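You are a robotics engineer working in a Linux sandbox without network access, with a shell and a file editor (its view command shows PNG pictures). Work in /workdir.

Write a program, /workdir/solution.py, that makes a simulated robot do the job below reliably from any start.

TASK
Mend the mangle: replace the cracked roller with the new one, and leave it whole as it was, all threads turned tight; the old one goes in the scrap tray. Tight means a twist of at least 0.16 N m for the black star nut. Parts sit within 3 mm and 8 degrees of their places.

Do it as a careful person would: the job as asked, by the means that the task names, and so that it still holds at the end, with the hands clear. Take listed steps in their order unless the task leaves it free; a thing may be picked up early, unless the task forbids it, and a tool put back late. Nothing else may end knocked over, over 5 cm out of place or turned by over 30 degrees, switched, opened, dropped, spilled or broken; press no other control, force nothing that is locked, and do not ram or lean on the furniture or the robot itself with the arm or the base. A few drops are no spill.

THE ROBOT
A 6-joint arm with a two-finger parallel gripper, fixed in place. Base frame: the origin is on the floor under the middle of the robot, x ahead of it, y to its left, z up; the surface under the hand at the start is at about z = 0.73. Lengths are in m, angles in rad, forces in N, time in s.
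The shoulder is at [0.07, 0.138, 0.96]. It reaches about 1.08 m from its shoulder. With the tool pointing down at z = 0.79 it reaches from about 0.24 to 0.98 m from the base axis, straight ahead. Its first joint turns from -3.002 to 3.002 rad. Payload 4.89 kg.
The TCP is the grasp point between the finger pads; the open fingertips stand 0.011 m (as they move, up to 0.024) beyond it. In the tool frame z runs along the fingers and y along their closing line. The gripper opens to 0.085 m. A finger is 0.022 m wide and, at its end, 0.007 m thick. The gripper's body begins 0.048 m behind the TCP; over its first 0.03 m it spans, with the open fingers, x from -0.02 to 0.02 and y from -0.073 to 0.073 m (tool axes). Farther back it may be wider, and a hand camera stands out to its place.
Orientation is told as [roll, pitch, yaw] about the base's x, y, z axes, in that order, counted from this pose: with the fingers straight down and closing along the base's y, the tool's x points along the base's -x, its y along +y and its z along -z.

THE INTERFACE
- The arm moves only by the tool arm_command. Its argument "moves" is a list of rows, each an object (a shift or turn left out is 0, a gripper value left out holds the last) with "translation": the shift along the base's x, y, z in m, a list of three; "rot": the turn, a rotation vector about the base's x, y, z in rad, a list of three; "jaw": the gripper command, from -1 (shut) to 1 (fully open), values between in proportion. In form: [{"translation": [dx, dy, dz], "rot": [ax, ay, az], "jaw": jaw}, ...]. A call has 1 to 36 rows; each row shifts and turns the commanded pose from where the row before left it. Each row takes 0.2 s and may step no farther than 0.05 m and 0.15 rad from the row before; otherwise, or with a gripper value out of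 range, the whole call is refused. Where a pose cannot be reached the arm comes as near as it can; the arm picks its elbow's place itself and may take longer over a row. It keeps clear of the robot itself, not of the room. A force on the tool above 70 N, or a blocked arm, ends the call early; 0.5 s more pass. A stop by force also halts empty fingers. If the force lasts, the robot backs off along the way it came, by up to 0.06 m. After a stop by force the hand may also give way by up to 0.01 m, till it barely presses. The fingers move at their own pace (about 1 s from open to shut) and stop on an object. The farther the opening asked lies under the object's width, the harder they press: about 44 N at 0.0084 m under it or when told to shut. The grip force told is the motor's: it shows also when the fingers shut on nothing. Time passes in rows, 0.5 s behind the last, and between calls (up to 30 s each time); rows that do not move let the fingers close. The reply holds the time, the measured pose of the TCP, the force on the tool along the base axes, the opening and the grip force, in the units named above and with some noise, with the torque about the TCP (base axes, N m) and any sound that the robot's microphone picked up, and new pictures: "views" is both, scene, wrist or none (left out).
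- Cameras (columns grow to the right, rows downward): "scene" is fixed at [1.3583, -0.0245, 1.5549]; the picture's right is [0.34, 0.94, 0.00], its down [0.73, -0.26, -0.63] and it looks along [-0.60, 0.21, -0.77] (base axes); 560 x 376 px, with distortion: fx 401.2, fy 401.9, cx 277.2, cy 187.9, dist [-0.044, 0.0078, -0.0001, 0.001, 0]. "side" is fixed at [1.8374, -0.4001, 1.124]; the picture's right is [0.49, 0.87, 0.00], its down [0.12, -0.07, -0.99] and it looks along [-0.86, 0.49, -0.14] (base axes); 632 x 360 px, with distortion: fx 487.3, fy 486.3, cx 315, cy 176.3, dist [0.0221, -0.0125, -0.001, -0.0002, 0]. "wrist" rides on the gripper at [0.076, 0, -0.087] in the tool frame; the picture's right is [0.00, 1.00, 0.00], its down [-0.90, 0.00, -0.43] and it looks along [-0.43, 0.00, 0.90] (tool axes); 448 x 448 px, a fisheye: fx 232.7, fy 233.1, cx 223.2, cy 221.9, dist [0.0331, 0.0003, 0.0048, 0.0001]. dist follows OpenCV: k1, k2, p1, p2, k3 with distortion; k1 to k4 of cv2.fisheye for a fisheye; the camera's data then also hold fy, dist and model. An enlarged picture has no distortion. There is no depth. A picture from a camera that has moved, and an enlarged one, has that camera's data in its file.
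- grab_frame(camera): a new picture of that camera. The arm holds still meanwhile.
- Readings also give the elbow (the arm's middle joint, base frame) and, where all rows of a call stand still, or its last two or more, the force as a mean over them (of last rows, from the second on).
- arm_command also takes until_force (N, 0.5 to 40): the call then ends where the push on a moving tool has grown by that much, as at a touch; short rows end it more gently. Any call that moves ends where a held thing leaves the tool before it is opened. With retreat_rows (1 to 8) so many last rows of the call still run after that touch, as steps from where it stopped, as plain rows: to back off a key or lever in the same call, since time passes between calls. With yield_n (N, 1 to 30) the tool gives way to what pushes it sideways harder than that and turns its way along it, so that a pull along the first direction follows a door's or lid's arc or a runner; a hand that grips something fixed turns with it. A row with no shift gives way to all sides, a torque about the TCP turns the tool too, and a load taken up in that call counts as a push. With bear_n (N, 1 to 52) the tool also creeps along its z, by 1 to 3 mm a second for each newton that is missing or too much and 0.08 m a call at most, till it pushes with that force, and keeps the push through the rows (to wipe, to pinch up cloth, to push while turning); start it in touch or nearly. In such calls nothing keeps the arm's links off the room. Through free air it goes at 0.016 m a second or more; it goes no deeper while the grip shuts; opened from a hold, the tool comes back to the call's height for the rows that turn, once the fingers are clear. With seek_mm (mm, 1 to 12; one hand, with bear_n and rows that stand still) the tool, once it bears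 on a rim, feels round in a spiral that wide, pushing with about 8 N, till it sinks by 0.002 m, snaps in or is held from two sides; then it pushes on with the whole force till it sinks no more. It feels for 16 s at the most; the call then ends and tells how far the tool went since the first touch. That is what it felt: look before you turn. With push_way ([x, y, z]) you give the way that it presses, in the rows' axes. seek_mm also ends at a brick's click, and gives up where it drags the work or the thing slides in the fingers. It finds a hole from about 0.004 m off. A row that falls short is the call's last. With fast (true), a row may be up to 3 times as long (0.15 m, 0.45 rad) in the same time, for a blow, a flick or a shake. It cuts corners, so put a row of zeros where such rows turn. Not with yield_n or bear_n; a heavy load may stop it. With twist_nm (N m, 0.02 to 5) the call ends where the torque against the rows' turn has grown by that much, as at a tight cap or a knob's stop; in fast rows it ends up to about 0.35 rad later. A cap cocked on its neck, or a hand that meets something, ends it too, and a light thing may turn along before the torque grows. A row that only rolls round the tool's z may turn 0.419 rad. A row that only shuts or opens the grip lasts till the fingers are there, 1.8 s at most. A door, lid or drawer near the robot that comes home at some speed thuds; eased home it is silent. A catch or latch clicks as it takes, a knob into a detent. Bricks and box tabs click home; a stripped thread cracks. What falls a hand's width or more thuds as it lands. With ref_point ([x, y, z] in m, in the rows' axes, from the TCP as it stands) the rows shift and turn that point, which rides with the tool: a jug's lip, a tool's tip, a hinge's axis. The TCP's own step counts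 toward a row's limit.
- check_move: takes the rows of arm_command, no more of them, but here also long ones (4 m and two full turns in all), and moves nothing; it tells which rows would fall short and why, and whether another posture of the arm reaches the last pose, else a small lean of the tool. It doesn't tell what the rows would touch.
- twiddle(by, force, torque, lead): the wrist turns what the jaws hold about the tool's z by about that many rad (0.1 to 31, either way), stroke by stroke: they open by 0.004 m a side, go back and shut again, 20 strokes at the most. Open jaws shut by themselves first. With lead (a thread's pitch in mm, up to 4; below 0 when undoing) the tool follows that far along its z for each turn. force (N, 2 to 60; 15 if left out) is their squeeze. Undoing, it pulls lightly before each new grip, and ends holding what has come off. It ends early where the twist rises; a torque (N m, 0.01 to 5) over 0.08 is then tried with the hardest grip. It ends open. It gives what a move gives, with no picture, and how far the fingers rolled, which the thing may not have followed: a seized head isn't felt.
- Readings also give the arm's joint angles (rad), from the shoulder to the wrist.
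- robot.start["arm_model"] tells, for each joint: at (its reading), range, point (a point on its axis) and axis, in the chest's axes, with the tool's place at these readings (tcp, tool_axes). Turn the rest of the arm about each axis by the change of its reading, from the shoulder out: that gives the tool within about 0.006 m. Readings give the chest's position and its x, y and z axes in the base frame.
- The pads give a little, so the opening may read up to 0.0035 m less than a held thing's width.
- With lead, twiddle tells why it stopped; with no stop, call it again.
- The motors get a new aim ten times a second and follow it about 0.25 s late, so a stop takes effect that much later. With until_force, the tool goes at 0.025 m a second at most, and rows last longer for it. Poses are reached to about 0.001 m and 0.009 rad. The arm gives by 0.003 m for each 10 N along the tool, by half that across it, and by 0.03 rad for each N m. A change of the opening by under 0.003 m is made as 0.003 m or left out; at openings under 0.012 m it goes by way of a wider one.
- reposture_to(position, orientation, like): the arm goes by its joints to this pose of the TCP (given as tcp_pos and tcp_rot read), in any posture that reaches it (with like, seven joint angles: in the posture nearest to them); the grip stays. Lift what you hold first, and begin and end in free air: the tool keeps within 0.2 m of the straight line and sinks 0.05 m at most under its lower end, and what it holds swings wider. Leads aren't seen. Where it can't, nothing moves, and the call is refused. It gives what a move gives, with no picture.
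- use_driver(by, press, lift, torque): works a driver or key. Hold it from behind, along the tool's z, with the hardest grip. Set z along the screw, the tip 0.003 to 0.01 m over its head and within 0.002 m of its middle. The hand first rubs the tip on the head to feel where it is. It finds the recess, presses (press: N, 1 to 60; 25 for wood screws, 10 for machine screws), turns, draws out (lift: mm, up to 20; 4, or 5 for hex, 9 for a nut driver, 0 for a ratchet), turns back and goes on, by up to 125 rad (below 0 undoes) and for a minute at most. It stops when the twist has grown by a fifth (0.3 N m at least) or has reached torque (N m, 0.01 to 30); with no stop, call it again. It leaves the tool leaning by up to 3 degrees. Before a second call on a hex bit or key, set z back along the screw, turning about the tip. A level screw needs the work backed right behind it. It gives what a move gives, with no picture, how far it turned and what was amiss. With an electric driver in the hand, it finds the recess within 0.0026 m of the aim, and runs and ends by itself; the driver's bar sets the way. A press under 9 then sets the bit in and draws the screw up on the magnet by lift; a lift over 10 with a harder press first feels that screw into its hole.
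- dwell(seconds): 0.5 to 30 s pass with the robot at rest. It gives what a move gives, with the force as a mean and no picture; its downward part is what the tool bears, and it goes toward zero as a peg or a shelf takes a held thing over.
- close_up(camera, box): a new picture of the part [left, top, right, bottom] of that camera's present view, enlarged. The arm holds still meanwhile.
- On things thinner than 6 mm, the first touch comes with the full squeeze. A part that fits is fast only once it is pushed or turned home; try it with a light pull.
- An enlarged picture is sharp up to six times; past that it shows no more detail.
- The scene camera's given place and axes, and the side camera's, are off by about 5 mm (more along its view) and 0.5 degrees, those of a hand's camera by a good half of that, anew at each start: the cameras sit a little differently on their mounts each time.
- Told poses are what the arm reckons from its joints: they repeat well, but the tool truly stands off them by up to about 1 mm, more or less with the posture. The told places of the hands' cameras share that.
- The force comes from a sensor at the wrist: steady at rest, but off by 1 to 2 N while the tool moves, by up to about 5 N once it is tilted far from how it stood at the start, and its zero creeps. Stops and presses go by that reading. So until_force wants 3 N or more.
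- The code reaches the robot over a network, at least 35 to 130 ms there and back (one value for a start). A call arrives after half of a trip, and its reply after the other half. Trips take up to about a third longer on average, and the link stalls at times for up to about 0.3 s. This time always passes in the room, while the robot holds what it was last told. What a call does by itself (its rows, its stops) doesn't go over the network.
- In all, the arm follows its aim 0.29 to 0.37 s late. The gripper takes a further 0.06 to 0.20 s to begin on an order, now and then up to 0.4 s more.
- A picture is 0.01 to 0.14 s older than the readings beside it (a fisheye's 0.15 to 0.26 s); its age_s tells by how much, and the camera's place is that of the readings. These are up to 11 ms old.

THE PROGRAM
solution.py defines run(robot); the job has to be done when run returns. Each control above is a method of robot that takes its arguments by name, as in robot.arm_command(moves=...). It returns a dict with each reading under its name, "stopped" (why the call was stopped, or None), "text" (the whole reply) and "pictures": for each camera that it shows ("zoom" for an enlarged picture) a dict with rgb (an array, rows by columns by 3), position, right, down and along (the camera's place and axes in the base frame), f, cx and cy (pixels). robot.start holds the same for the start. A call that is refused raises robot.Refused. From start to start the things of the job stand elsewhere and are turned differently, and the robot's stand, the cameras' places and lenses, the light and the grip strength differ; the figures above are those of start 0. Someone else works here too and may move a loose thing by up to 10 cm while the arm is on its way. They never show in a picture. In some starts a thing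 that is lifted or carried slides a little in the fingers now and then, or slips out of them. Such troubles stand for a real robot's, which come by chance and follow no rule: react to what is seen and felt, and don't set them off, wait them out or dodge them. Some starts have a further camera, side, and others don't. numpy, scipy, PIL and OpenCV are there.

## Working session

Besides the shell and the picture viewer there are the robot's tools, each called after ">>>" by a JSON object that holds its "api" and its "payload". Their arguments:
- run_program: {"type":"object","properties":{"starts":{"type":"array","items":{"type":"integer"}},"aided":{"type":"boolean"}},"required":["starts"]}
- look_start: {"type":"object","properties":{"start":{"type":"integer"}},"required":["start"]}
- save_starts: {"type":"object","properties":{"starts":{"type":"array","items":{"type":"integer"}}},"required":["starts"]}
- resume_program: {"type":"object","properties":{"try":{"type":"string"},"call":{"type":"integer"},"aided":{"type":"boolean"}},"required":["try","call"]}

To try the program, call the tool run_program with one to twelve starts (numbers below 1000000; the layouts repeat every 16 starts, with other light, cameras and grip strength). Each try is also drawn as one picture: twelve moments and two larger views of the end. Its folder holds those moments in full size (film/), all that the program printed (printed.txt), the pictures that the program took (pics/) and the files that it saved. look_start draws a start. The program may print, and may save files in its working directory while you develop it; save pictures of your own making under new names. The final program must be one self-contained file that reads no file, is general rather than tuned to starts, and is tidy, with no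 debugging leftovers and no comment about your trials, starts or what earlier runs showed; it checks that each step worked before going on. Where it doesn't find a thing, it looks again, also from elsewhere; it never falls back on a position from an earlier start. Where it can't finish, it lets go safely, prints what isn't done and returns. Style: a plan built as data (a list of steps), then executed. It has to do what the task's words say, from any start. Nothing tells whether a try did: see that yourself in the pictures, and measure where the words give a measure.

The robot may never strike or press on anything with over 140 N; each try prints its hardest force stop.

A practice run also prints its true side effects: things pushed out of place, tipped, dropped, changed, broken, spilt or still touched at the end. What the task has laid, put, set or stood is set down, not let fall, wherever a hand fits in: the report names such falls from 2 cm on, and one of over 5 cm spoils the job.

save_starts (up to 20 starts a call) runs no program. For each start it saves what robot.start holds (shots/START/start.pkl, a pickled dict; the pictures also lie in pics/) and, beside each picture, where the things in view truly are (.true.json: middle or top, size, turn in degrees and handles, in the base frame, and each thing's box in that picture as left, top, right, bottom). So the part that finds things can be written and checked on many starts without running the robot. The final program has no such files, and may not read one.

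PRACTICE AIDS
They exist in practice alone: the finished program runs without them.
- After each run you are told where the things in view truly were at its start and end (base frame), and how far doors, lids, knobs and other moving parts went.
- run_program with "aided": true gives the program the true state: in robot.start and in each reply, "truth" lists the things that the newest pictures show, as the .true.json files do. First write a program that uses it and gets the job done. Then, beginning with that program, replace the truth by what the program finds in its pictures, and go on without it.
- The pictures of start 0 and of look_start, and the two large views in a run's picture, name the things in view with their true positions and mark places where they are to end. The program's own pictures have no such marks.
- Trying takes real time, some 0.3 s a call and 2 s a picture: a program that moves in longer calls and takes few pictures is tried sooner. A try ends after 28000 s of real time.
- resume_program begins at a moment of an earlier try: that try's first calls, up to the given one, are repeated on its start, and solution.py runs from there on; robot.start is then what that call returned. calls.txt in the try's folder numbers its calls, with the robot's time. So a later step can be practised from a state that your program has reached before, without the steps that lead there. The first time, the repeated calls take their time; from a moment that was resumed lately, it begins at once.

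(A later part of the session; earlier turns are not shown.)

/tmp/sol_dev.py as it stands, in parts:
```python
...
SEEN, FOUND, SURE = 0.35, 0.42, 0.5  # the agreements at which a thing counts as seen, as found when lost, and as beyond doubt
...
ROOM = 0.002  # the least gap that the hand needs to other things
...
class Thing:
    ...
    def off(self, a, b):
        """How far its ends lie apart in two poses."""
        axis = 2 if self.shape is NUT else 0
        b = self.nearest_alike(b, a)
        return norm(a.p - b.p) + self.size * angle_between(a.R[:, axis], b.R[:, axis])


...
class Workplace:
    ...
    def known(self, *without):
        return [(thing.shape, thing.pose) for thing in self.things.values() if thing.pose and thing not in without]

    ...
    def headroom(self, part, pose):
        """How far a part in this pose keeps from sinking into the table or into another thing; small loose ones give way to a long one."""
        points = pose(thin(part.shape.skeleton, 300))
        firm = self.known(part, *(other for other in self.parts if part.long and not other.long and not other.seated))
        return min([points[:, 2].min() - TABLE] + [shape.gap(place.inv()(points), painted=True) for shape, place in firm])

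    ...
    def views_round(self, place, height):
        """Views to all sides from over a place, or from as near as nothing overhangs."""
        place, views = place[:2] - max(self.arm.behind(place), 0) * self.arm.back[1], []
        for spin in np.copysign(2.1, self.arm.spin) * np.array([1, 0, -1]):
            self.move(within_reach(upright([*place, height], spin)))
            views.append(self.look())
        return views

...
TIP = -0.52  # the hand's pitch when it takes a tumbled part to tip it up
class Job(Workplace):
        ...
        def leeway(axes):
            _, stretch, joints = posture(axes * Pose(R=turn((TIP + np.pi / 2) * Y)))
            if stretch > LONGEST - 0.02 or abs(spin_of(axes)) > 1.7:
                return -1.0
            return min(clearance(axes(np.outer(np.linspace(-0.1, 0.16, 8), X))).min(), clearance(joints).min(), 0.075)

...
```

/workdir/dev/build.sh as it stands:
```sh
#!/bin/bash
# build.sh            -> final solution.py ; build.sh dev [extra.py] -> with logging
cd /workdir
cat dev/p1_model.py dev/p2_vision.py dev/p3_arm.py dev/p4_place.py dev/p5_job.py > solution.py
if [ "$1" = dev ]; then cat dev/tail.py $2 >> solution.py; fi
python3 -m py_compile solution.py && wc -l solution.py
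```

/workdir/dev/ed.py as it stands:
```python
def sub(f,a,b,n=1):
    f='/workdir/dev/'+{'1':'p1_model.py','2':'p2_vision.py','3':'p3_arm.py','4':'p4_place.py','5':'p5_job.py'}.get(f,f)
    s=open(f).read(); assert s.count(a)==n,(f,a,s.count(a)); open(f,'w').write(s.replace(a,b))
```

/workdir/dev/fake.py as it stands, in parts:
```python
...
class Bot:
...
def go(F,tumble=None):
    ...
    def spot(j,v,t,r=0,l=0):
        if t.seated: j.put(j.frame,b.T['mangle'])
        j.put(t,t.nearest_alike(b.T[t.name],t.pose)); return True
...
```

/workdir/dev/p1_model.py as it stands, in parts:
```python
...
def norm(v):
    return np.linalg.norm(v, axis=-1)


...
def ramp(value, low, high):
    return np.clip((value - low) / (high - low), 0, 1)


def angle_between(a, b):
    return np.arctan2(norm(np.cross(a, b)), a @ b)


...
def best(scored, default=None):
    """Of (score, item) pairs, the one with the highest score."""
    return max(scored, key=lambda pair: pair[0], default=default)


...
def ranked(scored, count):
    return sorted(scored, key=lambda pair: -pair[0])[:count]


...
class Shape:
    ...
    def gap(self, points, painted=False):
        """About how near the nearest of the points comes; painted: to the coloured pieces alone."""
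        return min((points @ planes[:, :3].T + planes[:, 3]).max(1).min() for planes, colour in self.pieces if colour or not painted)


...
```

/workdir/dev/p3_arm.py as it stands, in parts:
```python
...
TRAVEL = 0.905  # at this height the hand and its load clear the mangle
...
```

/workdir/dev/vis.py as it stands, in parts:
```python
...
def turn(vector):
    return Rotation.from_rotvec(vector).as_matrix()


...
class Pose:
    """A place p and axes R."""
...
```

```bash
cd /workdir && ls runs | tail -15; ls runs/022_start94; cat dev/tail.py; cat dev/x_common.py; cat dev/ed.py
```

```text
021_start78
021_start79
021_start80
022_start81
022_start82
022_start84
022_start85
022_start86
022_start87
022_start88
022_start90
022_start93
022_start94
022_start95
022_start96
calls.txt
film.png
log.pkl
printed.txt
solution.py
trace.txt


# ================= DEV ONLY =================
import pickle, time, traceback
np.set_printoptions(precision=1, suppress=True, linewidth=170)
LOG = []
import builtins; TRACE = []
def print(*a, **k):
    line = ' '.join(map(str, a)); TRACE.append(line)
    if (line.startswith('  ') and not line.startswith('   ') and not line.startswith('  [call') and not line.startswith('  fix')) or line[:1] in 'NT' or globals().get('VERBOSE'): builtins.print(line)
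class Rec:
    def __init__(s, robot):
        s.r = robot; s.start = robot.start; s.Refused = robot.Refused; s.truth = robot.start.get('truth'); s.t = 0; LOG.append(('start', {}, robot.start))
    def __getattr__(s, name):
        def call(**k):
            r = getattr(s.r, name)(**k); LOG.append((name, k, r)); s.t = r.get('t', s.t)
            if r.get('pictures'): s.truth = r.get('truth')
            if r.get('stopped') or r.get('heard'): print('      #%d t%.0f STOP %s %s F%s z%.4f' % (len(LOG) - 1, s.t, (r.get('stopped') or '')[:90], r.get('heard') or '', r.get('wrist_force'), r['tcp_pos'][2]))
            return r
        return call
TN = {'mangle': 'mangle', 'scrap tray': 'scrap tray', 'spring bar': 'wooden spring bar', 'cracked roller': 'cracked roller', 'new roller': 'new roller', 'block': 'pressure block', 'nut': 'black star nut'}
def err(job, thing):
    tr = getattr(job.robot, 'truth', None)
    if not tr or thing.pose is None: return ''
    n = [v for k, v in TN.items() if thing.name.endswith(k)][0]
    c = [t for t in tr if t['name'] == n and 'centre' in t]
    if not c: return '(no truth)'
    t = min(c, key=lambda t: norm(np.array(t['centre']) - thing.pose.p)); p = thing.pose.p
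    if n == 'mangle': p = p + 0.023 * np.array([np.cos(np.radians(t['yaw'])), np.sin(np.radians(t['yaw'])), 0]) + 0.065 * Z
    return 'ERR %s yaw %.1f tilt %s' % ((p - t['centre']) * 1000, np.degrees(wrap(thing.pose.yaw - np.radians(t['yaw']), thing.period)), t.get('tilt'))
AG = []; MS = []
_ag = View.agreement
def ag(s, *a, **k):
    AG.append(_ag(s, *a, **k)); return AG[-1]
View.agreement = ag
_match = Workplace.match
def match(s, views, thing, *a):
    r = _match(s, views, thing, *a); MS.append((thing, *r)); return r
Workplace.match = match
def ps(p): return 'None' if p is None else '%s y%.1f l%s' % (p.p * 1000, np.degrees(p.yaw), np.degrees(p.lean[:2]) if p.R[2, 2] > 0.85 else 'UP%s' % (p.R[2] * 10))
_spot = Workplace.spot
def spot(s, view, thing, *a):
    t0 = time.time(); n = len(MS); r = _spot(s, view, thing, *a)
    ms = sorted([m[1:] for m in MS[n:] if m[0] is thing], key=lambda m: -m[0]) or [(0, Pose())]
    rival = max([m[0] for m in ms if norm(m[1].p - ms[0][1].p) > 0.008], default=0)
    print('    #%d spot %s %s %.2f/%.2f n%d %s %s %.1fs' % (len(LOG) - 1, thing.name, 'ok' if r else 'MISSED', ms[0][0], rival, len(ms), ps(thing.pose), err(s, thing), time.time() - t0)); return r
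Workplace.spot = spot
_held = Workplace.see_held
def see_held(s, view, lifted):
    n = len(AG); h = s.hold
    try: _held(s, view, lifted)
    finally: print('    #%d held %s %.2f n%d %s moved %s %s' % (len(LOG) - 1, s.held.name, max(AG[n:]), len(AG) - n, ps(s.hold), (s.hold.p - h.p) * 1000, err(s, s.held)))
Workplace.see_held = see_held
_roll = Arm.roll
def roll(s, spin, lead=0.0, step=0.4, **k):
    s0 = s.spin; r = _roll(s, spin, lead, step, **k); TW.append('%.0f' % (s.twist * 100))
    if s.width < 0.034 and abs(spin - s0) > 0.2: print('      #%d roll q6 %.3f p %s F %s Mz %.2f w %.1f' % (len(LOG) - 1, s.spin, s.hand.p * 1000, s.force, s.twist, s.width * 1000))
    return r
Arm.roll = roll
TW = []
def logged(name):
    f = getattr(Job, name)
    def g(s, *a):
        TW.clear(); s0 = s.arm.spin; r = f(s, *a); print('    #%d %s %s -> %s roll %.2f: %s' % (len(LOG) - 1, name, s.held and s.held.name, r, s.arm.spin - s0, ' '.join(TW))); return r
    setattr(Job, name, g)
logged('draw_up'); logged('holds')
_settle = Arm.settle
def settle(s):
    p = s.hand.p; _settle(s); print('  settle #%d moved %s F %s' % (len(LOG) - 1, (s.hand.p - p) * 1000, s.force)); print('    ' + s.reply['text'][:400].replace('\n', ' | '))
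Arm.settle = settle
_wipe = Arm.wipe
def wipe(s, shift):
    p = s.hand.p; _wipe(s, shift); print('  wipe #%d %s moved %s F %s lean %s' % (len(LOG) - 1, shift * 1000, (s.hand.p - p) * 1000, s.force, np.degrees(s.hand.lean)))
Arm.wipe = wipe
_attempt = attempt
def attempt(job, step, names, *a):
    global JOB
    JOB = job; print('  [call %d, t %.0f, real %.0f]' % (len(LOG) - 1, job.robot.t, time.time() - T0))
    r = _attempt(job, step, names, *a)
    if step is Job.survey: print('  fix', job.fix * 1000, ps(job.frame.pose), err(job, job.frame))
    return r
_run = run
def run(robot):
    global T0
    T0 = time.time(); robot = Rec(robot)
    try:
        _run(robot)
        if 'extra' in globals(): extra(JOB)
    except Exception: print(traceback.format_exc())
    finally:
        print('  [end call %d, t %.0f, real %.0f]' % (len(LOG) - 1, robot.t, time.time() - T0))
        if not globals().get('VERBOSE'): open('trace.txt', 'w').write('\n'.join(TRACE) + '\n'); pickle.dump([(n, k, {**{a: b for a, b in r.items() if a != 'text'}, 'pictures': {c: {a: b for a, b in p.items() if a != 'rgb'} for c, p in r.get('pictures', {}).items()}}) for n, k, r in LOG], open('log.pkl', 'wb'))

LAYS = np.array([[0.951, 0.149], [0.441, -0.433], [0.758, 0.091], [0.966, 0.053], [0.709, 0.163], [0.787, 0.152], [0.498, 0.638], [0.387, -0.575], [0.878, -0.037], [0.931, -0.038], [0.364, -0.558], [0.906, 0.028], [0.9, -0.066], [0.72, 0.411], [0.476, -0.637], [0.452, -0.589]])
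def layout(robot):
    t = [t for t in robot.start['truth'] if t['name'] == 'mangle' and 'centre' in t][0]
    return int(norm(LAYS - t['centre'][:2]).argmin())
def verdict(job):
    tr = [t for t in job.robot.grab_frame(camera='scene')['truth'] if 'centre' in t]; t0 = [t for t in job.robot.start['truth'] if t['name'] == 'mangle' and 'centre' in t][0]
    m = [t for t in tr if t['name'] == 'mangle'][0]; F = Pose.flat([*m['centre'][:2], TABLE], np.radians(m['yaw'])) * Pose(-0.023 * X)
    print('  END mangle moved %s yaw %.0f;' % ((np.array(m['centre']) - t0['centre'])[:2] * 1000, m['yaw'] - t0['yaw']), '; '.join('%s %s t%s' % (t['name'].split()[-1][:3] if 'roller' not in t['name'] else t['name'][:3], (F.inv()(t['centre']) * 1000).round().astype(int).tolist(), t.get('tilt')) for t in tr if t['name'] in list(TN.values())[2:]))
def sub(f,a,b,n=1):
    f='/workdir/dev/'+{'1':'p1_model.py','2':'p2_vision.py','3':'p3_arm.py','4':'p4_place.py','5':'p5_job.py'}.get(f,f)
    s=open(f).read(); assert s.count(a)==n,(f,a,s.count(a)); open(f,'w').write(s.replace(a,b))
```

```bash
cd /workdir && cat dev/fake.py; cat dev/t17.py; cat dev/x_c.py
```

```text
"""kinematic stand-in with oracle vision: exercises the job's logic only"""
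from dbg import *
class Bot:
    class Refused(Exception): pass
    def __init__(s,F,tumble=None):
        s.start=pickle.load(open('/workdir/shots/5/start.pkl','rb')); s.H=Pose(s.start['tcp_pos']); s.w=.085; s.F=F; s.T={}; s.held=None; s.ang={}; s.n=0; s.tw=0; s.tumble=tumble or {}; s.low=9
    def arm_command(s,moves,**k):
        stop=None; s.n+=1; j=g['JOB']
        for m in moves:
            t=np.array(m.get('translation',[0,0,0.])); r=np.array(m.get('rot',[0,0,0.]))
            assert norm(t)<=.05 and (norm(r)<=.15 or norm(r)<.419 and norm(np.cross(r,s.H.R[:,2]))<.01),m
            s.H=Pose(s.H.p+t,turn(r)@s.H.R)
            if 'jaw' in m:
                s.w=(m['jaw']+1)*.0425; 
                if s.w>0 and s.held:
                    p=s.T[s.held]; P=j.things[s.held]
                    if p.p[2]<.755 and not 'roller' in s.held: print('   put',s.held,ps(p))
                    s.held=None
                if s.w==0:
                    n=min([p.name for p in j.parts],key=lambda n:norm(s.T[n].p-s.H(-.02*Z))); s.held=n; s.hold=s.H.inv()*s.T[n]; s.w=j.things[n].width(s.H); s.tw=0; s.F0=s.H.inv()*s.T['mangle'] if n=='spring bar' and j.nuts[0].seated else None; s.all={k:s.H.inv()*v for k,v in s.T.items()}
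            if s.held:
                P=j.things[s.held]; s.T[s.held]=s.H*s.hold
                if s.F0:
                    for q in j.mangle(): s.T[q.name]=s.H*s.all[q.name]
                z=s.T[s.held](P.shape.corners)[:,2].min(); seat=s.T['mangle']*P.seat
                if 'nut' in s.held and P.seated:
                    a=s.ang[s.held]=s.ang.get(s.held,0)-r[2]; s.tw=float(np.clip(s.tw-r[2]*8,-.3,max(.03,a*.5))) if a>0 else .03
                    if s.tw>k.get('twist_nm',9): stop='twist'
                elif k.get('until_force') and t[2]<0:
                    floor=seat.p[2]+FREE_RUN*('nut' in s.held) if norm((s.T[s.held].p-seat.p)[:2])<.01 else s.T[s.held].p[2]-z+TABLE+.004*(s.held=='cracked roller')
                    d=floor-s.T[s.held].p[2]
                    if d>0: s.H=s.H+d*Z; s.T[s.held]=s.H*s.hold; stop='touch'
                if s.held in s.tumble and not P.seated and s.H.p[2]>.9 and norm(t[:2])>.01:
                    s.T[s.held]=Pose.flat([*(s.T['mangle']([0,.12,0])[:2]),TABLE],2.)*P.lies[s.tumble.pop(s.held)]; s.held=None; s.w=0; stop='left'
            s.low=min(s.low,s.H(hand_shape(s.w,True).corners)[:,2].min()); assert abs(spin_of(s.H))<2.97,spin_of(s.H)
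            if stop: break
        return dict(tcp_pos=s.H.p,tcp_rot=Rotation.from_matrix(s.H.R).as_euler('xyz'),gripper_width=s.w,wrist_force=[0,0,0],moment=[0,0,s.tw],stopped=stop,pictures=s.start['pictures'],t=s.n,**{'joint angles':[spin_of(s.H)]})
def go(F,tumble=None):
    b=Bot(F,tumble)
    def survey(j):
        j.put(j.frame,F); j.put(j.new,Pose.flat([.75,.42,.757],0.3)); j.tray.pose=Pose.flat([.45,.36,TABLE],.3); j.grid=level_grid(F.p,.7,CELL); j.table=(abs(j.grid[...,0]-.75)<.4)&(abs(j.grid[...,1]-.1)<.42); j.arm.back=(np.array([.6,.39]),np.array([-.2,.98])); b.T={n:t.pose for n,t in j.things.items()}
        b.H=j.arm.aim=j.arm.hand; j.arm.spin=spin_of(b.H)
    def spot(j,v,t,r=0,l=0):
        if t.seated: j.put(j.frame,b.T['mangle'])
        j.put(t,t.nearest_alike(b.T[t.name],t.pose)); return True
    Workplace.spot=spot; Workplace.see_held=lambda j,v,l:None; Workplace.balance=lambda j,v:None
    P=g['PLAN']; P[0]=P[1]=('x',lambda j:None); P[2]=('s',survey)
    g['run'](b); print('lowest hand point',b.low)
    for p in g['JOB'].parts: print(p.name,ps(b.T['mangle'].inv()*b.T[p.name]))
if __name__=='__main__':
    go(Pose.flat([.9,.14,TABLE],.3),{'first nut':1,'second nut':2,'first block':1,'second block':4})
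from fake import *
import builtins as B_; print=B_.print
def case(name,x,y,way,yaw=0,z=0,off=(),F=Pose.flat([.72,.1,TABLE],-.9)):
    b=Bot(F); j=Job(b); j.put(j.frame,F); j.put(j.new,Pose.flat([.85,.42,.757],0.3)); j.tray.pose=Pose.flat([.45,.46,TABLE],.3); j.grid=level_grid(F.p,.7,CELL); j.table=(abs(j.grid[...,0]-.75)<.4)&(abs(j.grid[...,1]-.1)<.42); j.arm.back=(np.array([.6,.45]),np.array([0,1.]))
    for n,px,py in off: t=j.things[n]; t.seated=False; t.pose=F*Pose([px,py,0])*t.lies[0]
    th=j.things[name]; th.seated=False; th.pose=F*Pose.flat([x,y,z],yaw)*th.lies[way]; I=F.inv()
    t0=time.time(); cr=j.cramped(th); h=cheapest(j.grasps(th,th.grip),lambda h:j.awkward(h,th))
    print(name,x,y,way,'cramped',cr,'grasp',ps(I*h),'gap %.1f'%(1000*j.gap(h,th)),'%.1fs'%(time.time()-t0))
    if cr:
        for k in range(5 if th.long else 1):
            if not j.cramped(th): print('     free at',ps(I*th.pose)); break
            def mv(goal): print('     drag tips',(I*goal)([0,0,-.064])*1000,'yaw %.0f'%np.degrees((I*goal).yaw),'lean',np.degrees((I*goal).lean),'gap %.1f'%(1000*j.gap(goal*Pose(-.04*Z),th,0)),end=' ')
            p=th.pose; j.move=mv; j.arm.jaws=lambda w:None; j.arm.feel=lambda *a:True; j.arm.hand=Pose(); j.arm.go=lambda *a,**k:None; j.arm.wipe=lambda s:print('wipe',I.R@s*1000,end=' ')
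            t0=time.time(); j.drag_out(th); th.pose=th.pose+(th.pose.p-p.p); print('%.1fs'%(time.time()-t0))
N=[('first nut',-.025,.122),('second nut',-.029,-.12)]; NB=N+[('spring bar',.02,.2)]
case('first nut',-.122,-.037,0,z=BASE_TOP); case('first nut',-.06,-.037,0,z=BASE_TOP); case('first nut',0,.04,0,z=BASE_TOP)
case('first nut',-.1,-.067,0,z=.001); case('first nut',.119,-.066,0); case('first nut',0,.07,0); case('first nut',-.152,0,0); case('first nut',.155,.045,0)
case('spring bar',0,.069,0,off=N); case('spring bar',0,.082,0,off=N); case('spring bar',0,.08,1,off=N); case('spring bar',0,.092,0,off=N);case('spring bar',0.03,.1,0,.25,off=N[1:])
case('first block',-.119,-.045,0,z=BASE_TOP,off=NB); case('first block',-.02,.035,4,z=BASE_TOP,off=NB); case('first block',.06,-.071,0,off=NB); case('cracked roller',0,-.07,0,off=NB)
DROPS = {1: ('first nut', -.1, .07), 2: ('first nut', -.12, .038), 4: ('first nut', -.06, -.037), 5: ('second block', .11, .037), 6: ('first nut', -.10, -.072),
         7: ('cracked roller', 0, .072), 10: ('first nut', .152, .01), 13: ('first nut', -.152, 0), 14: ('first block', -.05, .038), 15: ('first block', -.12, -.036),
         8: ('spring bar', 0, -.072), 0: ('spring bar', 0, .045), 3: ('cracked roller', 0, .072), 9: ('first block', .06, -.07), 11: ('second block', .12, .036), 12: ('first nut', .06, .036)}
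_move = Workplace.move
DONE = []
def move(s, goal):
    d = DROPS[layout(s.robot)]
    if s.held and s.held.name == d[0] and not DONE:
        DONE.append(1); part = s.held; ch = []
        for k in range(2 if part.long else 12):
            for z in np.arange(0.02, 0.17, 0.004):
                place = s.frame.pose * Pose.flat([d[1], d[2], z], k * (np.pi if part.long else np.pi / 6))
                h = place * s.hold.inv()
                if abs(spin_of(h)) < SPIN and posture(h)[1] < LONGEST and s.gap(h, part, 0.045) > 0.005 and s.headroom(part, place) > 0.002: ch.append((-z, h)); break
        h = best(ch)[1]
        s.arm.travel(h, 0.025); s.arm.jaws(s.span + 0.012); s.arm.send([dict(translation=[0, 0, 0])] * 3); s.arm.rise(); s.arm.jaws(0)
        tr = [t for t in s.robot.grab_frame(camera='scene')['truth'] if t['name'] == [v for k, v in TN.items() if d[0].endswith(k)][0] and 'centre' in t]
        print('  forced drop #%d' % len(LOG), d, 'from %.0f' % (-1000 * best(ch)[0]), [((s.frame.pose.inv()(t['centre']) * 1000).round().tolist(), t.get('tilt')) for t in tr])
        raise Trouble('the arm was stopped (forced)')
    _move(s, goal)
Workplace.move = move
_attempt2 = attempt
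def attempt(job, step, names, *a):
    return True if DONE and step is not Job.withdraw else _attempt2(job, step, names, 3)
def extra(job):
    verdict(job)
```

```bash
cd /workdir && grep -v "roll q6" runs/022_start94/trace.txt | cut -c1-190 | sed -n 55,130p
```

```text
    #193 held second nut 0.70 n4 [ -0.8  -0.1 -19. ] y-118.3 l[0.  0.3] moved [-0.6 -0.1  0. ] ERR [-0.7  0.1  0.9] yaw 2.0 tilt 0
    #197 held second nut 0.87 n4 [ -0.8  -0.  -19. ] y-61.4 l[0.  0.5] moved [0.  0.1 0. ] ERR [-0.6  1.2  0.7] yaw -1.6 tilt 1
      #199 t447 STOP stopped in row 17: the force on the tool changed by as much as was asked; the commanded po  F[0.8, 1.0, 1.9] z0.7576
    #200 held second nut 0.83 n4 [ -0.8  -0.  -19. ] y-60.3 l[ 0. -0.] moved [-0.  0. -0.] ERR [-0.4  0.8  0.6] yaw 0.3 tilt 0
    #203 spot second nut ok 0.72/0.00 n4 [ 400.1 -375.9  738. ] y-136.6 l[-0.7 -0.2] ERR [ 0.1  0.1 -0. ] yaw -3.6 tilt 0 0.1s
lay the spring bar aside
  [call 203, t 451, real 797]
    #205 spot mangle ok 0.65/0.00 n1 [ 469.7 -614.9  730. ] y106.5 l[0. 0.] ERR [ 0. -0.  0.] yaw 0.5 tilt 0 0.2s
    #205 spot spring bar ok 0.89/0.00 n1 [ 470.3 -615.3  832. ] y106.4 l[-0.2  0.1] ERR [ 0.3 -0.3  0. ] yaw 0.4 tilt 3 0.3s
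    #209 held spring bar 0.80 n1 [ 11.6   0.4 -19.5] y179.9 l[-0.  -0.7] moved [-0.6  0.4 -0. ] ERR [0.1 0.2 0. ] yaw 0.4 tilt 0
    #213 held spring bar 0.81 n1 [ 11.6   0.4 -19.5] y180.0 l[-0.  -0.9] moved [ 0.  -0.1 -0. ] ERR [-0.8 -0.2 -0.1] yaw -0.4 tilt 1
      #215 t471 STOP stopped in row 16: the force on the tool changed by as much as was asked; the commanded po  F[0.5, 0.2, 0.9] z0.7557
    #216 held spring bar 0.94 n1 [ 11.6   0.1 -19.5] y-180.0 l[ 0.  -1.1] moved [ 0.  -0.3  0. ] ERR [-1.  -0.3 -0.5] yaw -0.5 tilt 0
    #219 spot spring bar ok 0.94/0.00 n1 [ 360.2 -675.5  736. ] y106.5 l[-0.2 -0.2] ERR [-0.8 -0.5 -0. ] yaw -0.5 tilt 0 0.0s
lay the first block aside
  [call 219, t 476, real 837]
    #222 spot mangle ok 0.71/0.00 n1 [ 469.1 -615.4  730. ] y106.5 l[0. 0.] ERR [-0.5 -0.6  0. ] yaw 0.5 tilt 0 0.1s
    #222 spot first block ok 0.84/0.00 n1 [ 496.2 -706.3  812.6] y106.4 l[0.6 0.1] ERR [-0.8 -0.3  0.6] yaw 0.4 tilt 0 0.1s
    #224 spot mangle ok 0.72/0.00 n1 [ 469.  -615.6  730. ] y106.5 l[0. 0.] ERR [-0.7 -0.7  0. ] yaw 0.5 tilt 0 0.1s
    #224 spot first block ok 0.85/0.00 n1 [ 496.1 -706.3  812.6] y106.2 l[0.7 0.1] ERR [-0.9 -0.3  0.6] yaw 0.2 tilt 0 0.1s
    #228 held first block 0.80 n1 [ -0.5   0.4 -26.4] y-180.0 l[-0.1  3. ] moved [-0.7  0.4  0. ] ERR [-1.2  0.4  0.6] yaw 0.0 tilt 0
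  forced drop #237 ('first block', -0.05, 0.038) from 48 [([96.0, -0.0, 83.0], 5), ([-58.0, 89.0, 12.0], 90)]
  the arm was stopped (forced)
  the first block has slipped out
    #244 spot first block ok 0.54/0.39 n74 [ 397.2 -696.9  740.1] y14.1 lUP[9.8 0.4 2. ] ERR [-2.8  0.1 -1.9] yaw -1.9 tilt 90 29.2s
    #250 spot first block ok 0.62/0.32 n74 [ 399.1 -696.4  742.8] y13.9 lUP[10.   0.4 -0.1] ERR [-0.9  0.6  0.8] yaw -2.1 tilt 90 20.5s
      #257 t593 STOP stopped in row 1: the force on the tool changed by as much as was asked; the commanded pos  F[1.6, -0.7, -0.9] z0.7833
    #267 spot first block ok 0.43/0.41 n74 [ 398.8 -700.7  752.6] y100.4 lUP[ 9.9  0.6 -1. ] ERR [-0.2 -4.7  9.6] yaw 89.4 tilt 48 31.0s
    #270 spot first block ok 0.53/0.50 n17 [ 329.7 -565.6  741.6] y-163.4 lUP[10.   0.  -0.1] ERR [-116.3  -39.6  -71.4] yaw 80.6 tilt 3 1.6s
    #272 spot first block ok 0.51/0.00 n1 [ 330.1 -569.3  741.6] y-166.8 lUP[10.  0. -0.] ERR [-115.9  -43.3  -71.4] yaw 77.2 tilt 3 0.0s
    #275 spot first block ok 0.52/0.00 n1 [ 329.  -566.8  741.6] y-163.6 lUP[10.  0.  0.] ERR [-117.   -40.8  -71.4] yaw 80.4 tilt 3 0.0s
    #281 held first block 0.37 n13 [ -0.1   0.1 -20.4] y-91.2 lUP[10.   0.2 -0. ] moved [ 0.   0.1 -0. ] ERR [-16.1 320.6 -29.9] yaw -13.5 tilt 3
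      #283 t670 STOP stopped in row 15: the force on the tool changed by as much as was asked; the commanded po  F[-0.9, 0.4, 1.9] z0.7688
    #284 held first block 0.32 n13 [ -0.1   0.1 -20.4] y-91.2 lUP[10.   0.2 -0. ] moved [0. 0. 0.] ERR [-16.1 321.5 -64.5] yaw -12.5 tilt 3
    #293 spot first block MISSED 0.32/0.31 n74 [ 429.9 -204.5  743.7] y-76.5 lUP[10.  0.  0.] ERR [-16.1 321.5 -69.3] yaw -12.5 tilt 3 25.1s
    #299 spot first block ok 0.44/0.44 n74 [ 387.3 -698.6  751.4] y-174.7 lUP[10.   0.4 -0.9] ERR [1.3 1.4 9.4] yaw -10.7 tilt 90 26.2s
    #305 spot first block MISSED 0.36/0.07 n74 [ 387.3 -698.6  751.4] y-174.7 lUP[10.   0.4 -0.9] ERR [1.3 1.4 9.4] yaw -10.7 tilt 90 18.0s
    #311 spot first block ok 0.43/0.36 n74 [ 388.1 -698.6  757.2] y-166.7 lUP[ 0.9 -7.8  6.2] ERR [ 2.1  1.4 15.2] yaw -2.7 tilt 90 25.6s
    #317 spot first block MISSED 0.40/0.13 n74 [ 388.1 -698.6  757.2] y-166.7 lUP[ 0.9 -7.8  6.2] ERR [ 2.1  1.4 15.2] yaw -2.7 tilt 90 18.6s
    #323 spot first block ok 0.46/0.37 n74 [ 387.8 -698.8  755.7] y-166.4 lUP[ 0.9 -8.   5.9] ERR [ 1.8  1.2 13.7] yaw -2.4 tilt 90 26.4s
    #329 spot first block MISSED 0.42/0.07 n74 [ 387.8 -698.8  755.7] y-166.4 lUP[ 0.9 -8.   5.9] ERR [ 1.8  1.2 13.7] yaw -2.4 tilt 90 17.6s
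    #335 spot first block ok 0.46/0.24 n74 [ 387.8 -699.   755.5] y-166.5 lUP[ 0.9 -8.   5.9] ERR [ 1.8  1.  13.5] yaw -2.5 tilt 90 25.1s
  the first block is not seen from near by
    #343 spot first block MISSED 0.41/0.03 n74 [ 387.8 -699.   755.5] y-166.5 lUP[ 0.9 -8.   5.9] ERR [ 1.8  1.  13.5] yaw -2.5 tilt 90 27.7s
    #349 spot first block ok 0.48/0.38 n74 [ 387.5 -698.6  755.6] y-169.9 lUP[ 9.9  0.3 -1.2] ERR [ 1.5  1.4 13.6] yaw -5.9 tilt 90 25.7s
    #355 spot first block MISSED 0.35/0.04 n74 [ 387.5 -698.6  755.6] y-169.9 lUP[ 9.9  0.3 -1.2] ERR [ 1.5  1.4 13.6] yaw -5.9 tilt 90 18.7s
    #361 spot first block ok 0.45/0.36 n74 [ 388.1 -698.5  756.7] y-165.7 lUP[ 0.6 -7.5  6.6] ERR [ 2.1  1.5 14.7] yaw -1.7 tilt 90 25.8s
    #367 spot first block ok 0.44/0.07 n74 [ 386.4 -701.   757.9] y-162.1 lUP[10.  -0.6  0.5] ERR [ 0.4 -1.  15.9] yaw 1.9 tilt 90 20.2s
  the fingers have not got the first block
  [call 372, t 1149, real 1863]
Not done: lay the first block aside; lay the second block aside; put the cracked roller in the scrap tray; fit the new roller; fit the first block; fit the second block; fit the spring bar; 
  END mangle moved [22.  5.] yaw 10; new [19, 202, 27] t0; blo [-95, 0, 83] t3; blo [32, -131, 12] t90; bar [-368, 235, 36] t0; nut [-250, 24, 8] t0; nut [-2, 104, 8] t0; cra [-1, -1, 60] t4
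  [end call 375, t 1152, real 1868]
```

```bash
cd /workdir && cat dev/dbg.py; cat dev/replay.py; ls shots | head -30; ls shots/5 shots/5/pics
```

```text
import sys; sys.path.insert(0,'/workdir/dev')
from replay import *
from mont import mont
g=load(); globals().update({k:v for k,v in g.items() if k not in('run','__name__')})
def views_of(log,fix=np.zeros(6),lo=1,hi=10**9):
    out=[]
    for i,(n,k,r) in enumerate(log):
        if lo<=i<=hi and r.get('pictures',{}).get('wrist') is not None and 'tcp_pos' in r:
            H=Pose(r['tcp_pos'],Rotation.from_euler('xyz',r['tcp_rot']).as_matrix())
            v=View(r['pictures']['wrist'],fix,[(hand_shape(r['gripper_width']),H)]); v.H=H; v.i=i; v.raw=r['pictures']['wrist']['rgb']; v.truth=r.get('truth'); v.r=r; out.append(v)
    return out
def draw(v,items,sc=2,crop=None):
    im=cv2.resize(np.ascontiguousarray(v.raw[:,:,::-1]),None,fx=sc,fy=sc,interpolation=cv2.INTER_CUBIC); U=[]
    for sh,p in items:
        pts,_=sh.edges(p.inv()(v.camera.p)); w=p(pts); k=v.sees(w,items)
        for u in v.project(w[k]): U.append(u); cv2.circle(im,tuple(np.round((u+0.5)*sc-0.5).astype(int)),1 if sc>1.5 else 0,(0,0,255),-1)
    if crop:
        c=np.clip((v.project(items[0][1].p)*sc).astype(int),crop//2,448*sc-crop//2).astype(int); im=im[c[1]-crop//2:c[1]+crop//2,c[0]-crop//2:c[0]+crop//2]
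    return im
RID=[(BAR,Pose([0,0,.102])),(OLD_ROLLER,Pose([0,0,.06]))]+[(NUT,Pose([e*.12,0,.116])) for e in (-1,1)]+[(BLOCK,Pose([e*.095,0,.0826])) for e in (-1,1)]
def truth(v,name): return [t for t in (v.truth or []) if t['name']==name and 'centre' in t]
def true_frame(v):
    t=truth(v,'mangle')[0]; y=np.radians(t['yaw']); return Pose.flat([t['centre'][0]-0.023*np.cos(y),t['centre'][1]-0.023*np.sin(y),TABLE],y)
import json
def pic_views(run,fix=np.zeros(6),w=0.085):
    out=[]; fs=sorted(glob.glob(f'/workdir/runs/{run}/pics/*_wrist.json'))
    for f in fs:
        p=json.load(open(f)); p['rgb']=cv2.imread(f[:-4]+'png')[:,:,::-1]; v=View(p,fix)
        if not out: st=pickle.load(open('/workdir/shots/%d/start.pkl'%(int(run.split('start')[1])%16),'rb')); M=v.told.inv()*Pose(st['tcp_pos'],Rotation.from_euler('xyz',st['tcp_rot']).as_matrix())
        v.H=v.told*M; v.blockers=[(hand_shape(w),v.H)]; v.raw=p['rgb']; v.i=int(os.path.basename(f)[:3])-1; out.append(v)
    return out
"""replay.py RUN : runs the present dev build on the recorded replies (pictures come in recorded order)"""
import sys,pickle,glob,os
def load(extra=''):
    g={'__name__':'sol','VERBOSE':True}
    src=''.join(open('/workdir/dev/'+f).read() for f in ('p1_model.py','p2_vision.py','p3_arm.py','p4_place.py','p5_job.py','tail.py'))+extra
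    open('/tmp/sol_dev.py','w').write(src); exec(compile(src,'/tmp/sol_dev.py','exec'),g); return g
class End(BaseException): pass
class Fake:
    offline=True
    class Refused(Exception): pass
    def __init__(s,log,stop=None): s.log=log; s.start=log[0][2]; s.i=0; s.stop=stop or len(log)-1
    def __getattr__(s,name):
        def call(**k):
            s.i+=1
            if s.i>s.stop: raise End()
            n,kk,r=s.log[s.i]
            if n!=name or set(k)!=set(kk): print('DIVERGED at',s.i,name,list(k),n,list(kk)); raise End()
            return r
        return call
def logof(run):
    import cv2
    d='/workdir/runs/'+run; log=pickle.load(open(d+'/log.pkl','rb')); files=sorted(glob.glob(d+'/pics/*.png'),key=lambda f:int(os.path.basename(f).split('_')[0]))
    by={}
    for f in files: by.setdefault(os.path.basename(f)[:-4].split('_')[1],[]).append(f)
    for n,k,r in log:
        for c,p in r.get('pictures',{}).items(): p['rgb']=cv2.imread(by[c].pop(0))[:,:,::-1]
    return log
def replay(run,stop=None,extra='',g=None):
    g=g or load(extra)
    try: g['run'](Fake(logof(run),stop))
    except End: pass
    return g
if __name__=='__main__': replay(sys.argv[1],int(sys.argv[2]) if len(sys.argv)>2 else None)
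0
1
10
11
12
13
14
15
2
3
4
5
6
7
8
9
shots/5:
pics
start.pkl

shots/5/pics:
000_scene.json
000_scene.png
000_scene.true.json
000_side.json
000_side.png
000_side.true.json
000_wrist.json
000_wrist.png
000_wrist.true.json
```

```bash
cd /workdir && mkdir -p dev/v22 && cp dev/p[1-5]_*.py dev/v22/ && cd dev && python3 - <<'EOF'
from ed import sub
sub('4', """        return score * (self.credit(views, thing, pose) if thing.astray else 1), pose
""", """        moved = thing in self.parts and thing.pose and not thing.seated and thing.off(thing.pose, pose) > 0.01
        return score * (self.credit(views, thing, pose) if thing.astray or moved else 1), pose
""")
sub('4', """        firm = self.known(part, *(other for other in self.parts if part.long and not other.long and not other.seated))
""", """        firm = self.known(part, *(other for other in self.parts if other.astray or part.long and not other.long and not other.seated))
""")
sub('4', '''        """How far a stray part may be believed in this pose. A small one must also show its colour, and should lie on the plain table."""
        credit = ramp(self.headroom(part, pose), -0.0055, -0.0025)
        if not part.long:
''', '''        """How far a part may be believed in a new pose. A small stray one must also show its colour, and should lie on the plain table."""
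        credit = ramp(self.headroom(part, pose), -0.0055, -0.0025)
        if part.astray and not part.long:
''')
sub('4', '''    def seek(self, thing):
''', '''    def spot_neighbours(self, views, thing):
        """Notes anew what lies near a lost thing, for that may have been pushed as well."""
        for other in (self.frame, *self.parts):
            settled = other not in (thing, self.held) and not other.seated and not other.astray
            if settled and other.pose and norm(other.pose.p - thing.pose.p) < other.size + thing.size + 0.1:
                self.spot(views, other, 0.1, SURE)

    def seek(self, thing):
''')
sub('4', """            if not self.spot(self.views_round(before, TRAVEL), thing, radius, FOUND):
""", """            views = self.views_round(before, TRAVEL)
            self.spot_neighbours(views, thing)
            if not self.spot(views, thing, radius, FOUND):
""")
sub('5', '''    def roomiest(self, part, choices):
''', '''    @staticmethod
    def tipping_arc(part, axes):
        """The hand's poses as it turns a tumbled part toward upright, by a quarter turn at most."""
        pitches = TIP + np.linspace(0, min(angle_between(part.pose.R[:, 2], Z), np.pi / 2), 13)
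        return [axes * Pose(R=turn(pitch * Y)) * Pose(0.0205 * Z) for pitch in pitches]

    def roomiest(self, part, choices):
''')
sub('5', """        places = np.array([axes.p for axes in choices])
""", """        def blocked(axes):
            return any(self.gap(hand, part) < 2 * ROOM for hand in self.tipping_arc(part, axes)[::3])

        places = np.array([axes.p for axes in choices])
""")
sub('5', """        return best((leeway(axes) - cost, axes) for axes, cost in zip(choices, costs))
""", """        scored = ranked([(leeway(axes) - cost, axes) for axes, cost in zip(choices, costs)], 30)
        return best((score - 2 * blocked(axes), axes) for score, axes in scored)
""")
sub('5', '''        """Turns a tumbled part toward upright, by a quarter turn at most."""
        arm = self.arm
        pitches = TIP + np.linspace(0, min(angle_between(part.pose.R[:, 2], Z), np.pi / 2), 13)
        hands = [axes * Pose(R=turn(pitch * Y)) * Pose(0.0205 * Z) for pitch in pitches]
''', '''        arm, hands = self.arm, self.tipping_arc(part, axes)
''')
sub('5', "arm.go(*[hand + 0.02 * Z for hand in hands], step=0.01)", "arm.go(*[hand + 0.02 * Z for hand in hands], step=0.01, wary=True)")
EOF
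cd /workdir && time python3 dev/fake.py 2>&1 | grep -v "roll q6" | tail -50 | cut -c1-160
```

```text
  [call 471, t 471, real 15]
      #487 t487 STOP touch  F[0, 0, 0] z0.8025
fit the first block
  [call 491, t 491, real 15]
      #508 t508 STOP touch  F[0, 0, 0] z0.8381
fit the second block
  [call 512, t 512, real 16]
      #528 t528 STOP touch  F[0, 0, 0] z0.8381
fit the spring bar
  [call 532, t 532, real 16]
      #548 t548 STOP touch  F[0, 0, 0] z0.8510
set the first nut on its stud
  [call 552, t 552, real 16]
      #569 t569 STOP touch  F[0, 0, 0] z0.8718
screw the first nut down
  [call 573, t 573, real 16]
      #625 t625 STOP twist  F[0, 0, 0] z0.8645
    #645 draw_up first nut -> 0.7046260247171848 roll 0.70: 19 22 25 28 31 33 36 38 40 42 43 45 47 48 50 51
    #654 holds first nut -> True roll -0.11: 41 32 22 13 3 -7 -16 -26 -30
    #656 draw_up first nut -> 0.12 roll 0.12: 18 52
set the second nut on its stud
  [call 658, t 658, real 16]
      #674 t674 STOP touch  F[0, 0, 0] z0.8718
screw the second nut down
  [call 678, t 678, real 17]
      #730 t730 STOP twist  F[0, 0, 0] z0.8645
    #750 draw_up second nut -> 0.6746260247172701 roll 0.70: 19 22 25 28 31 33 36 38 40 42 43 45 47 48 50 51
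    #759 holds second nut -> True roll -0.11: 41 32 22 13 3 -7 -16 -26 -30
    #761 draw_up second nut -> 0.12 roll 0.12: 18 52
make sure that both nuts are tight
  [call 763, t 763, real 17]
    #771 draw_up first nut -> 0.09 roll 0.09: 48 56
    #780 holds first nut -> True roll -0.11: 47 37 27 18 8 -1 -11 -21 -30
    #782 draw_up first nut -> 0.12 roll 0.12: 18 57
look the mangle over
  [call 784, t 784, real 17]
put the mangle back
  [call 790, t 790, real 17]
withdraw the hand
  [call 802, t 802, real 17]
The mangle is mended.
  [end call 803, t 803, real 17]
lowest hand point 0.7251581146341498
spring bar [  0.   0. 102.] y-0.0 l[-0.  0.]
cracked roller [-364.9  343.2   20.8] y0.0 l[-0. -0.]
new roller [ 0.  0. 60.] y-0.0 l[-0. -0.]
first block [-95.    0.   82.6] y-0.0 l[-0. -0.]
second block [95.  -0.  82.6] y-0.0 l[ 0. -0.]
first nut [-120.     0.   116.5] y57.0 l[-0. -0.]
second nut [120.   -0.  116.5] y-57.2 l[ 0. -0.]
real	0m18.165s
user	0m17.765s
sys	0m0.424s
```

```bash
cd /workdir && dev/build.sh dev && (cd dev && timeout 500 python3 t17.py | cut -c1-170 | head -30)
```

```text
1784 solution.py
first nut -0.122 -0.037 0 cramped True grasp [-122.   -41.9   39.7] y90.0 l[14.3 -0. ] gap -2.7 1.0s
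     drag tips [-122.   -26.6   35.4] yaw 90 lean [40.1 -0.   0. ] gap 5.0 wipe [ -0. -63.   0.] 3.3s
first nut -0.06 -0.037 0 cramped True grasp [-60.  -41.9  39.7] y90.0 l[14.3 -0. ] gap -4.0 0.6s
     drag tips [-60.  -29.6  32.8] yaw -0 lean [40.1 -0.   0. ] gap 7.2 wipe [ -0. -63.   0.] 2.0s
first nut 0 0.04 0 cramped False grasp [ 0.  50.1 38.7] y90.0 l[-28.6   0. ] gap 2.7 0.6s
first nut -0.1 -0.067 0 cramped True grasp [-100.   -77.1   27.4] y90.0 l[28.6 -0. ] gap 1.8 0.6s
     drag tips [-79.9 -55.4  18.7] yaw 120 lean [  7.2 -12.4   0. ] gap 1.9 wipe [-54.6 -31.5   0. ] 2.3s
first nut 0.119 -0.066 0 cramped True grasp [124.  -74.7  26.4] y-60.0 l[24.8 14.3] gap 0.4 0.6s
     drag tips [119.  -40.   21.3] yaw 90 lean [28.6 -0.   0. ] gap 3.7 wipe [ -0. -63.   0.] 2.8s
first nut 0 0.07 0 cramped False grasp [ 0.  80.1 26.4] y90.0 l[-28.6   0. ] gap 3.5 0.5s
first nut -0.152 0 0 cramped True grasp [-162.1    0.    26.4] y0.0 l[  0.  -28.6] gap -1.9 0.8s
     drag tips [-124.5   -0.    21.3] yaw -0 lean [ -0.  -28.6   0. ] gap -8.7 wipe [-63.   0.   0.] 11.5s
first nut 0.155 0.045 0 cramped True grasp [155.   55.1  26.4] y90.0 l[-28.6   0. ] gap -4.6 0.6s
     drag tips [166.6  24.9  20.5] yaw -150 lean [-34.7 -20.1   0. ] gap 2.1 wipe [-31.5  54.6   0. ] 2.5s
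spring bar 0 0.069 0 cramped True grasp [-12.  69.  26.] y0.0 l[0. 0.] gap -10.4 0.1s
     drag tips [-0.  41.3 14.7] yaw 90 lean [-14.3   0.    0. ] gap 0.5 wipe [-0. 63.  0.] 5.1s
     free at [  0. 129.   6.] y0.0 l[0. 0.]
spring bar 0 0.082 0 cramped True grasp [12. 82. 26.] y180.0 l[0. 0.] gap -3.2 0.1s
     drag tips [-0.  58.9 15.4] yaw -0 lean [-28.6   0.    0. ] gap 3.5 wipe [-0. 38.  0.] 2.8s
     free at [  0. 117.   6.] y0.0 l[0. 0.]
spring bar 0 0.08 1 cramped True grasp [12. 80. 34.] y180.0 l[0. 0.] gap -0.8 0.1s
     drag tips [ 0. 64. 28.] yaw -0 lean [0. 0. 0.] gap 13.6 wipe [-0. 63.  0.] 1.2s
     free at [  0. 140.  14.] y-0.0 lUP[ 0. 10.  0.]
spring bar 0 0.092 0 cramped True grasp [12. 92. 26.] y180.0 l[0. 0.] gap 1.9 0.0s
     drag tips [ 0.  65.3 17.3] yaw 90 lean [-28.6   0.    0. ] gap 8.3 wipe [-0. 23.  0.] 3.5s
     free at [ -0. 112.   6.] y0.0 l[0. 0.]
spring bar 0.03 0.1 0 cramped False grasp [18.4 97.  26. ] y14.3 l[0. 0.] gap 4.2 0.0s
first block -0.119 -0.045 0 cramped True grasp [-119.   -58.7   50.3] y90.0 l[28.6 -0. ] gap 1.0 0.2s
     drag tips [-119.   -20.6   42.4] yaw -0 lean [40.1 -0.   0. ] gap 1.2 wipe [ -0. -63.   0.] 1.3s
first block -0.02 0.035 4 cramped False grasp [-20.   45.5  47.6] y90.0 l[-28.6  -0. ] gap 7.9 0.1s
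```

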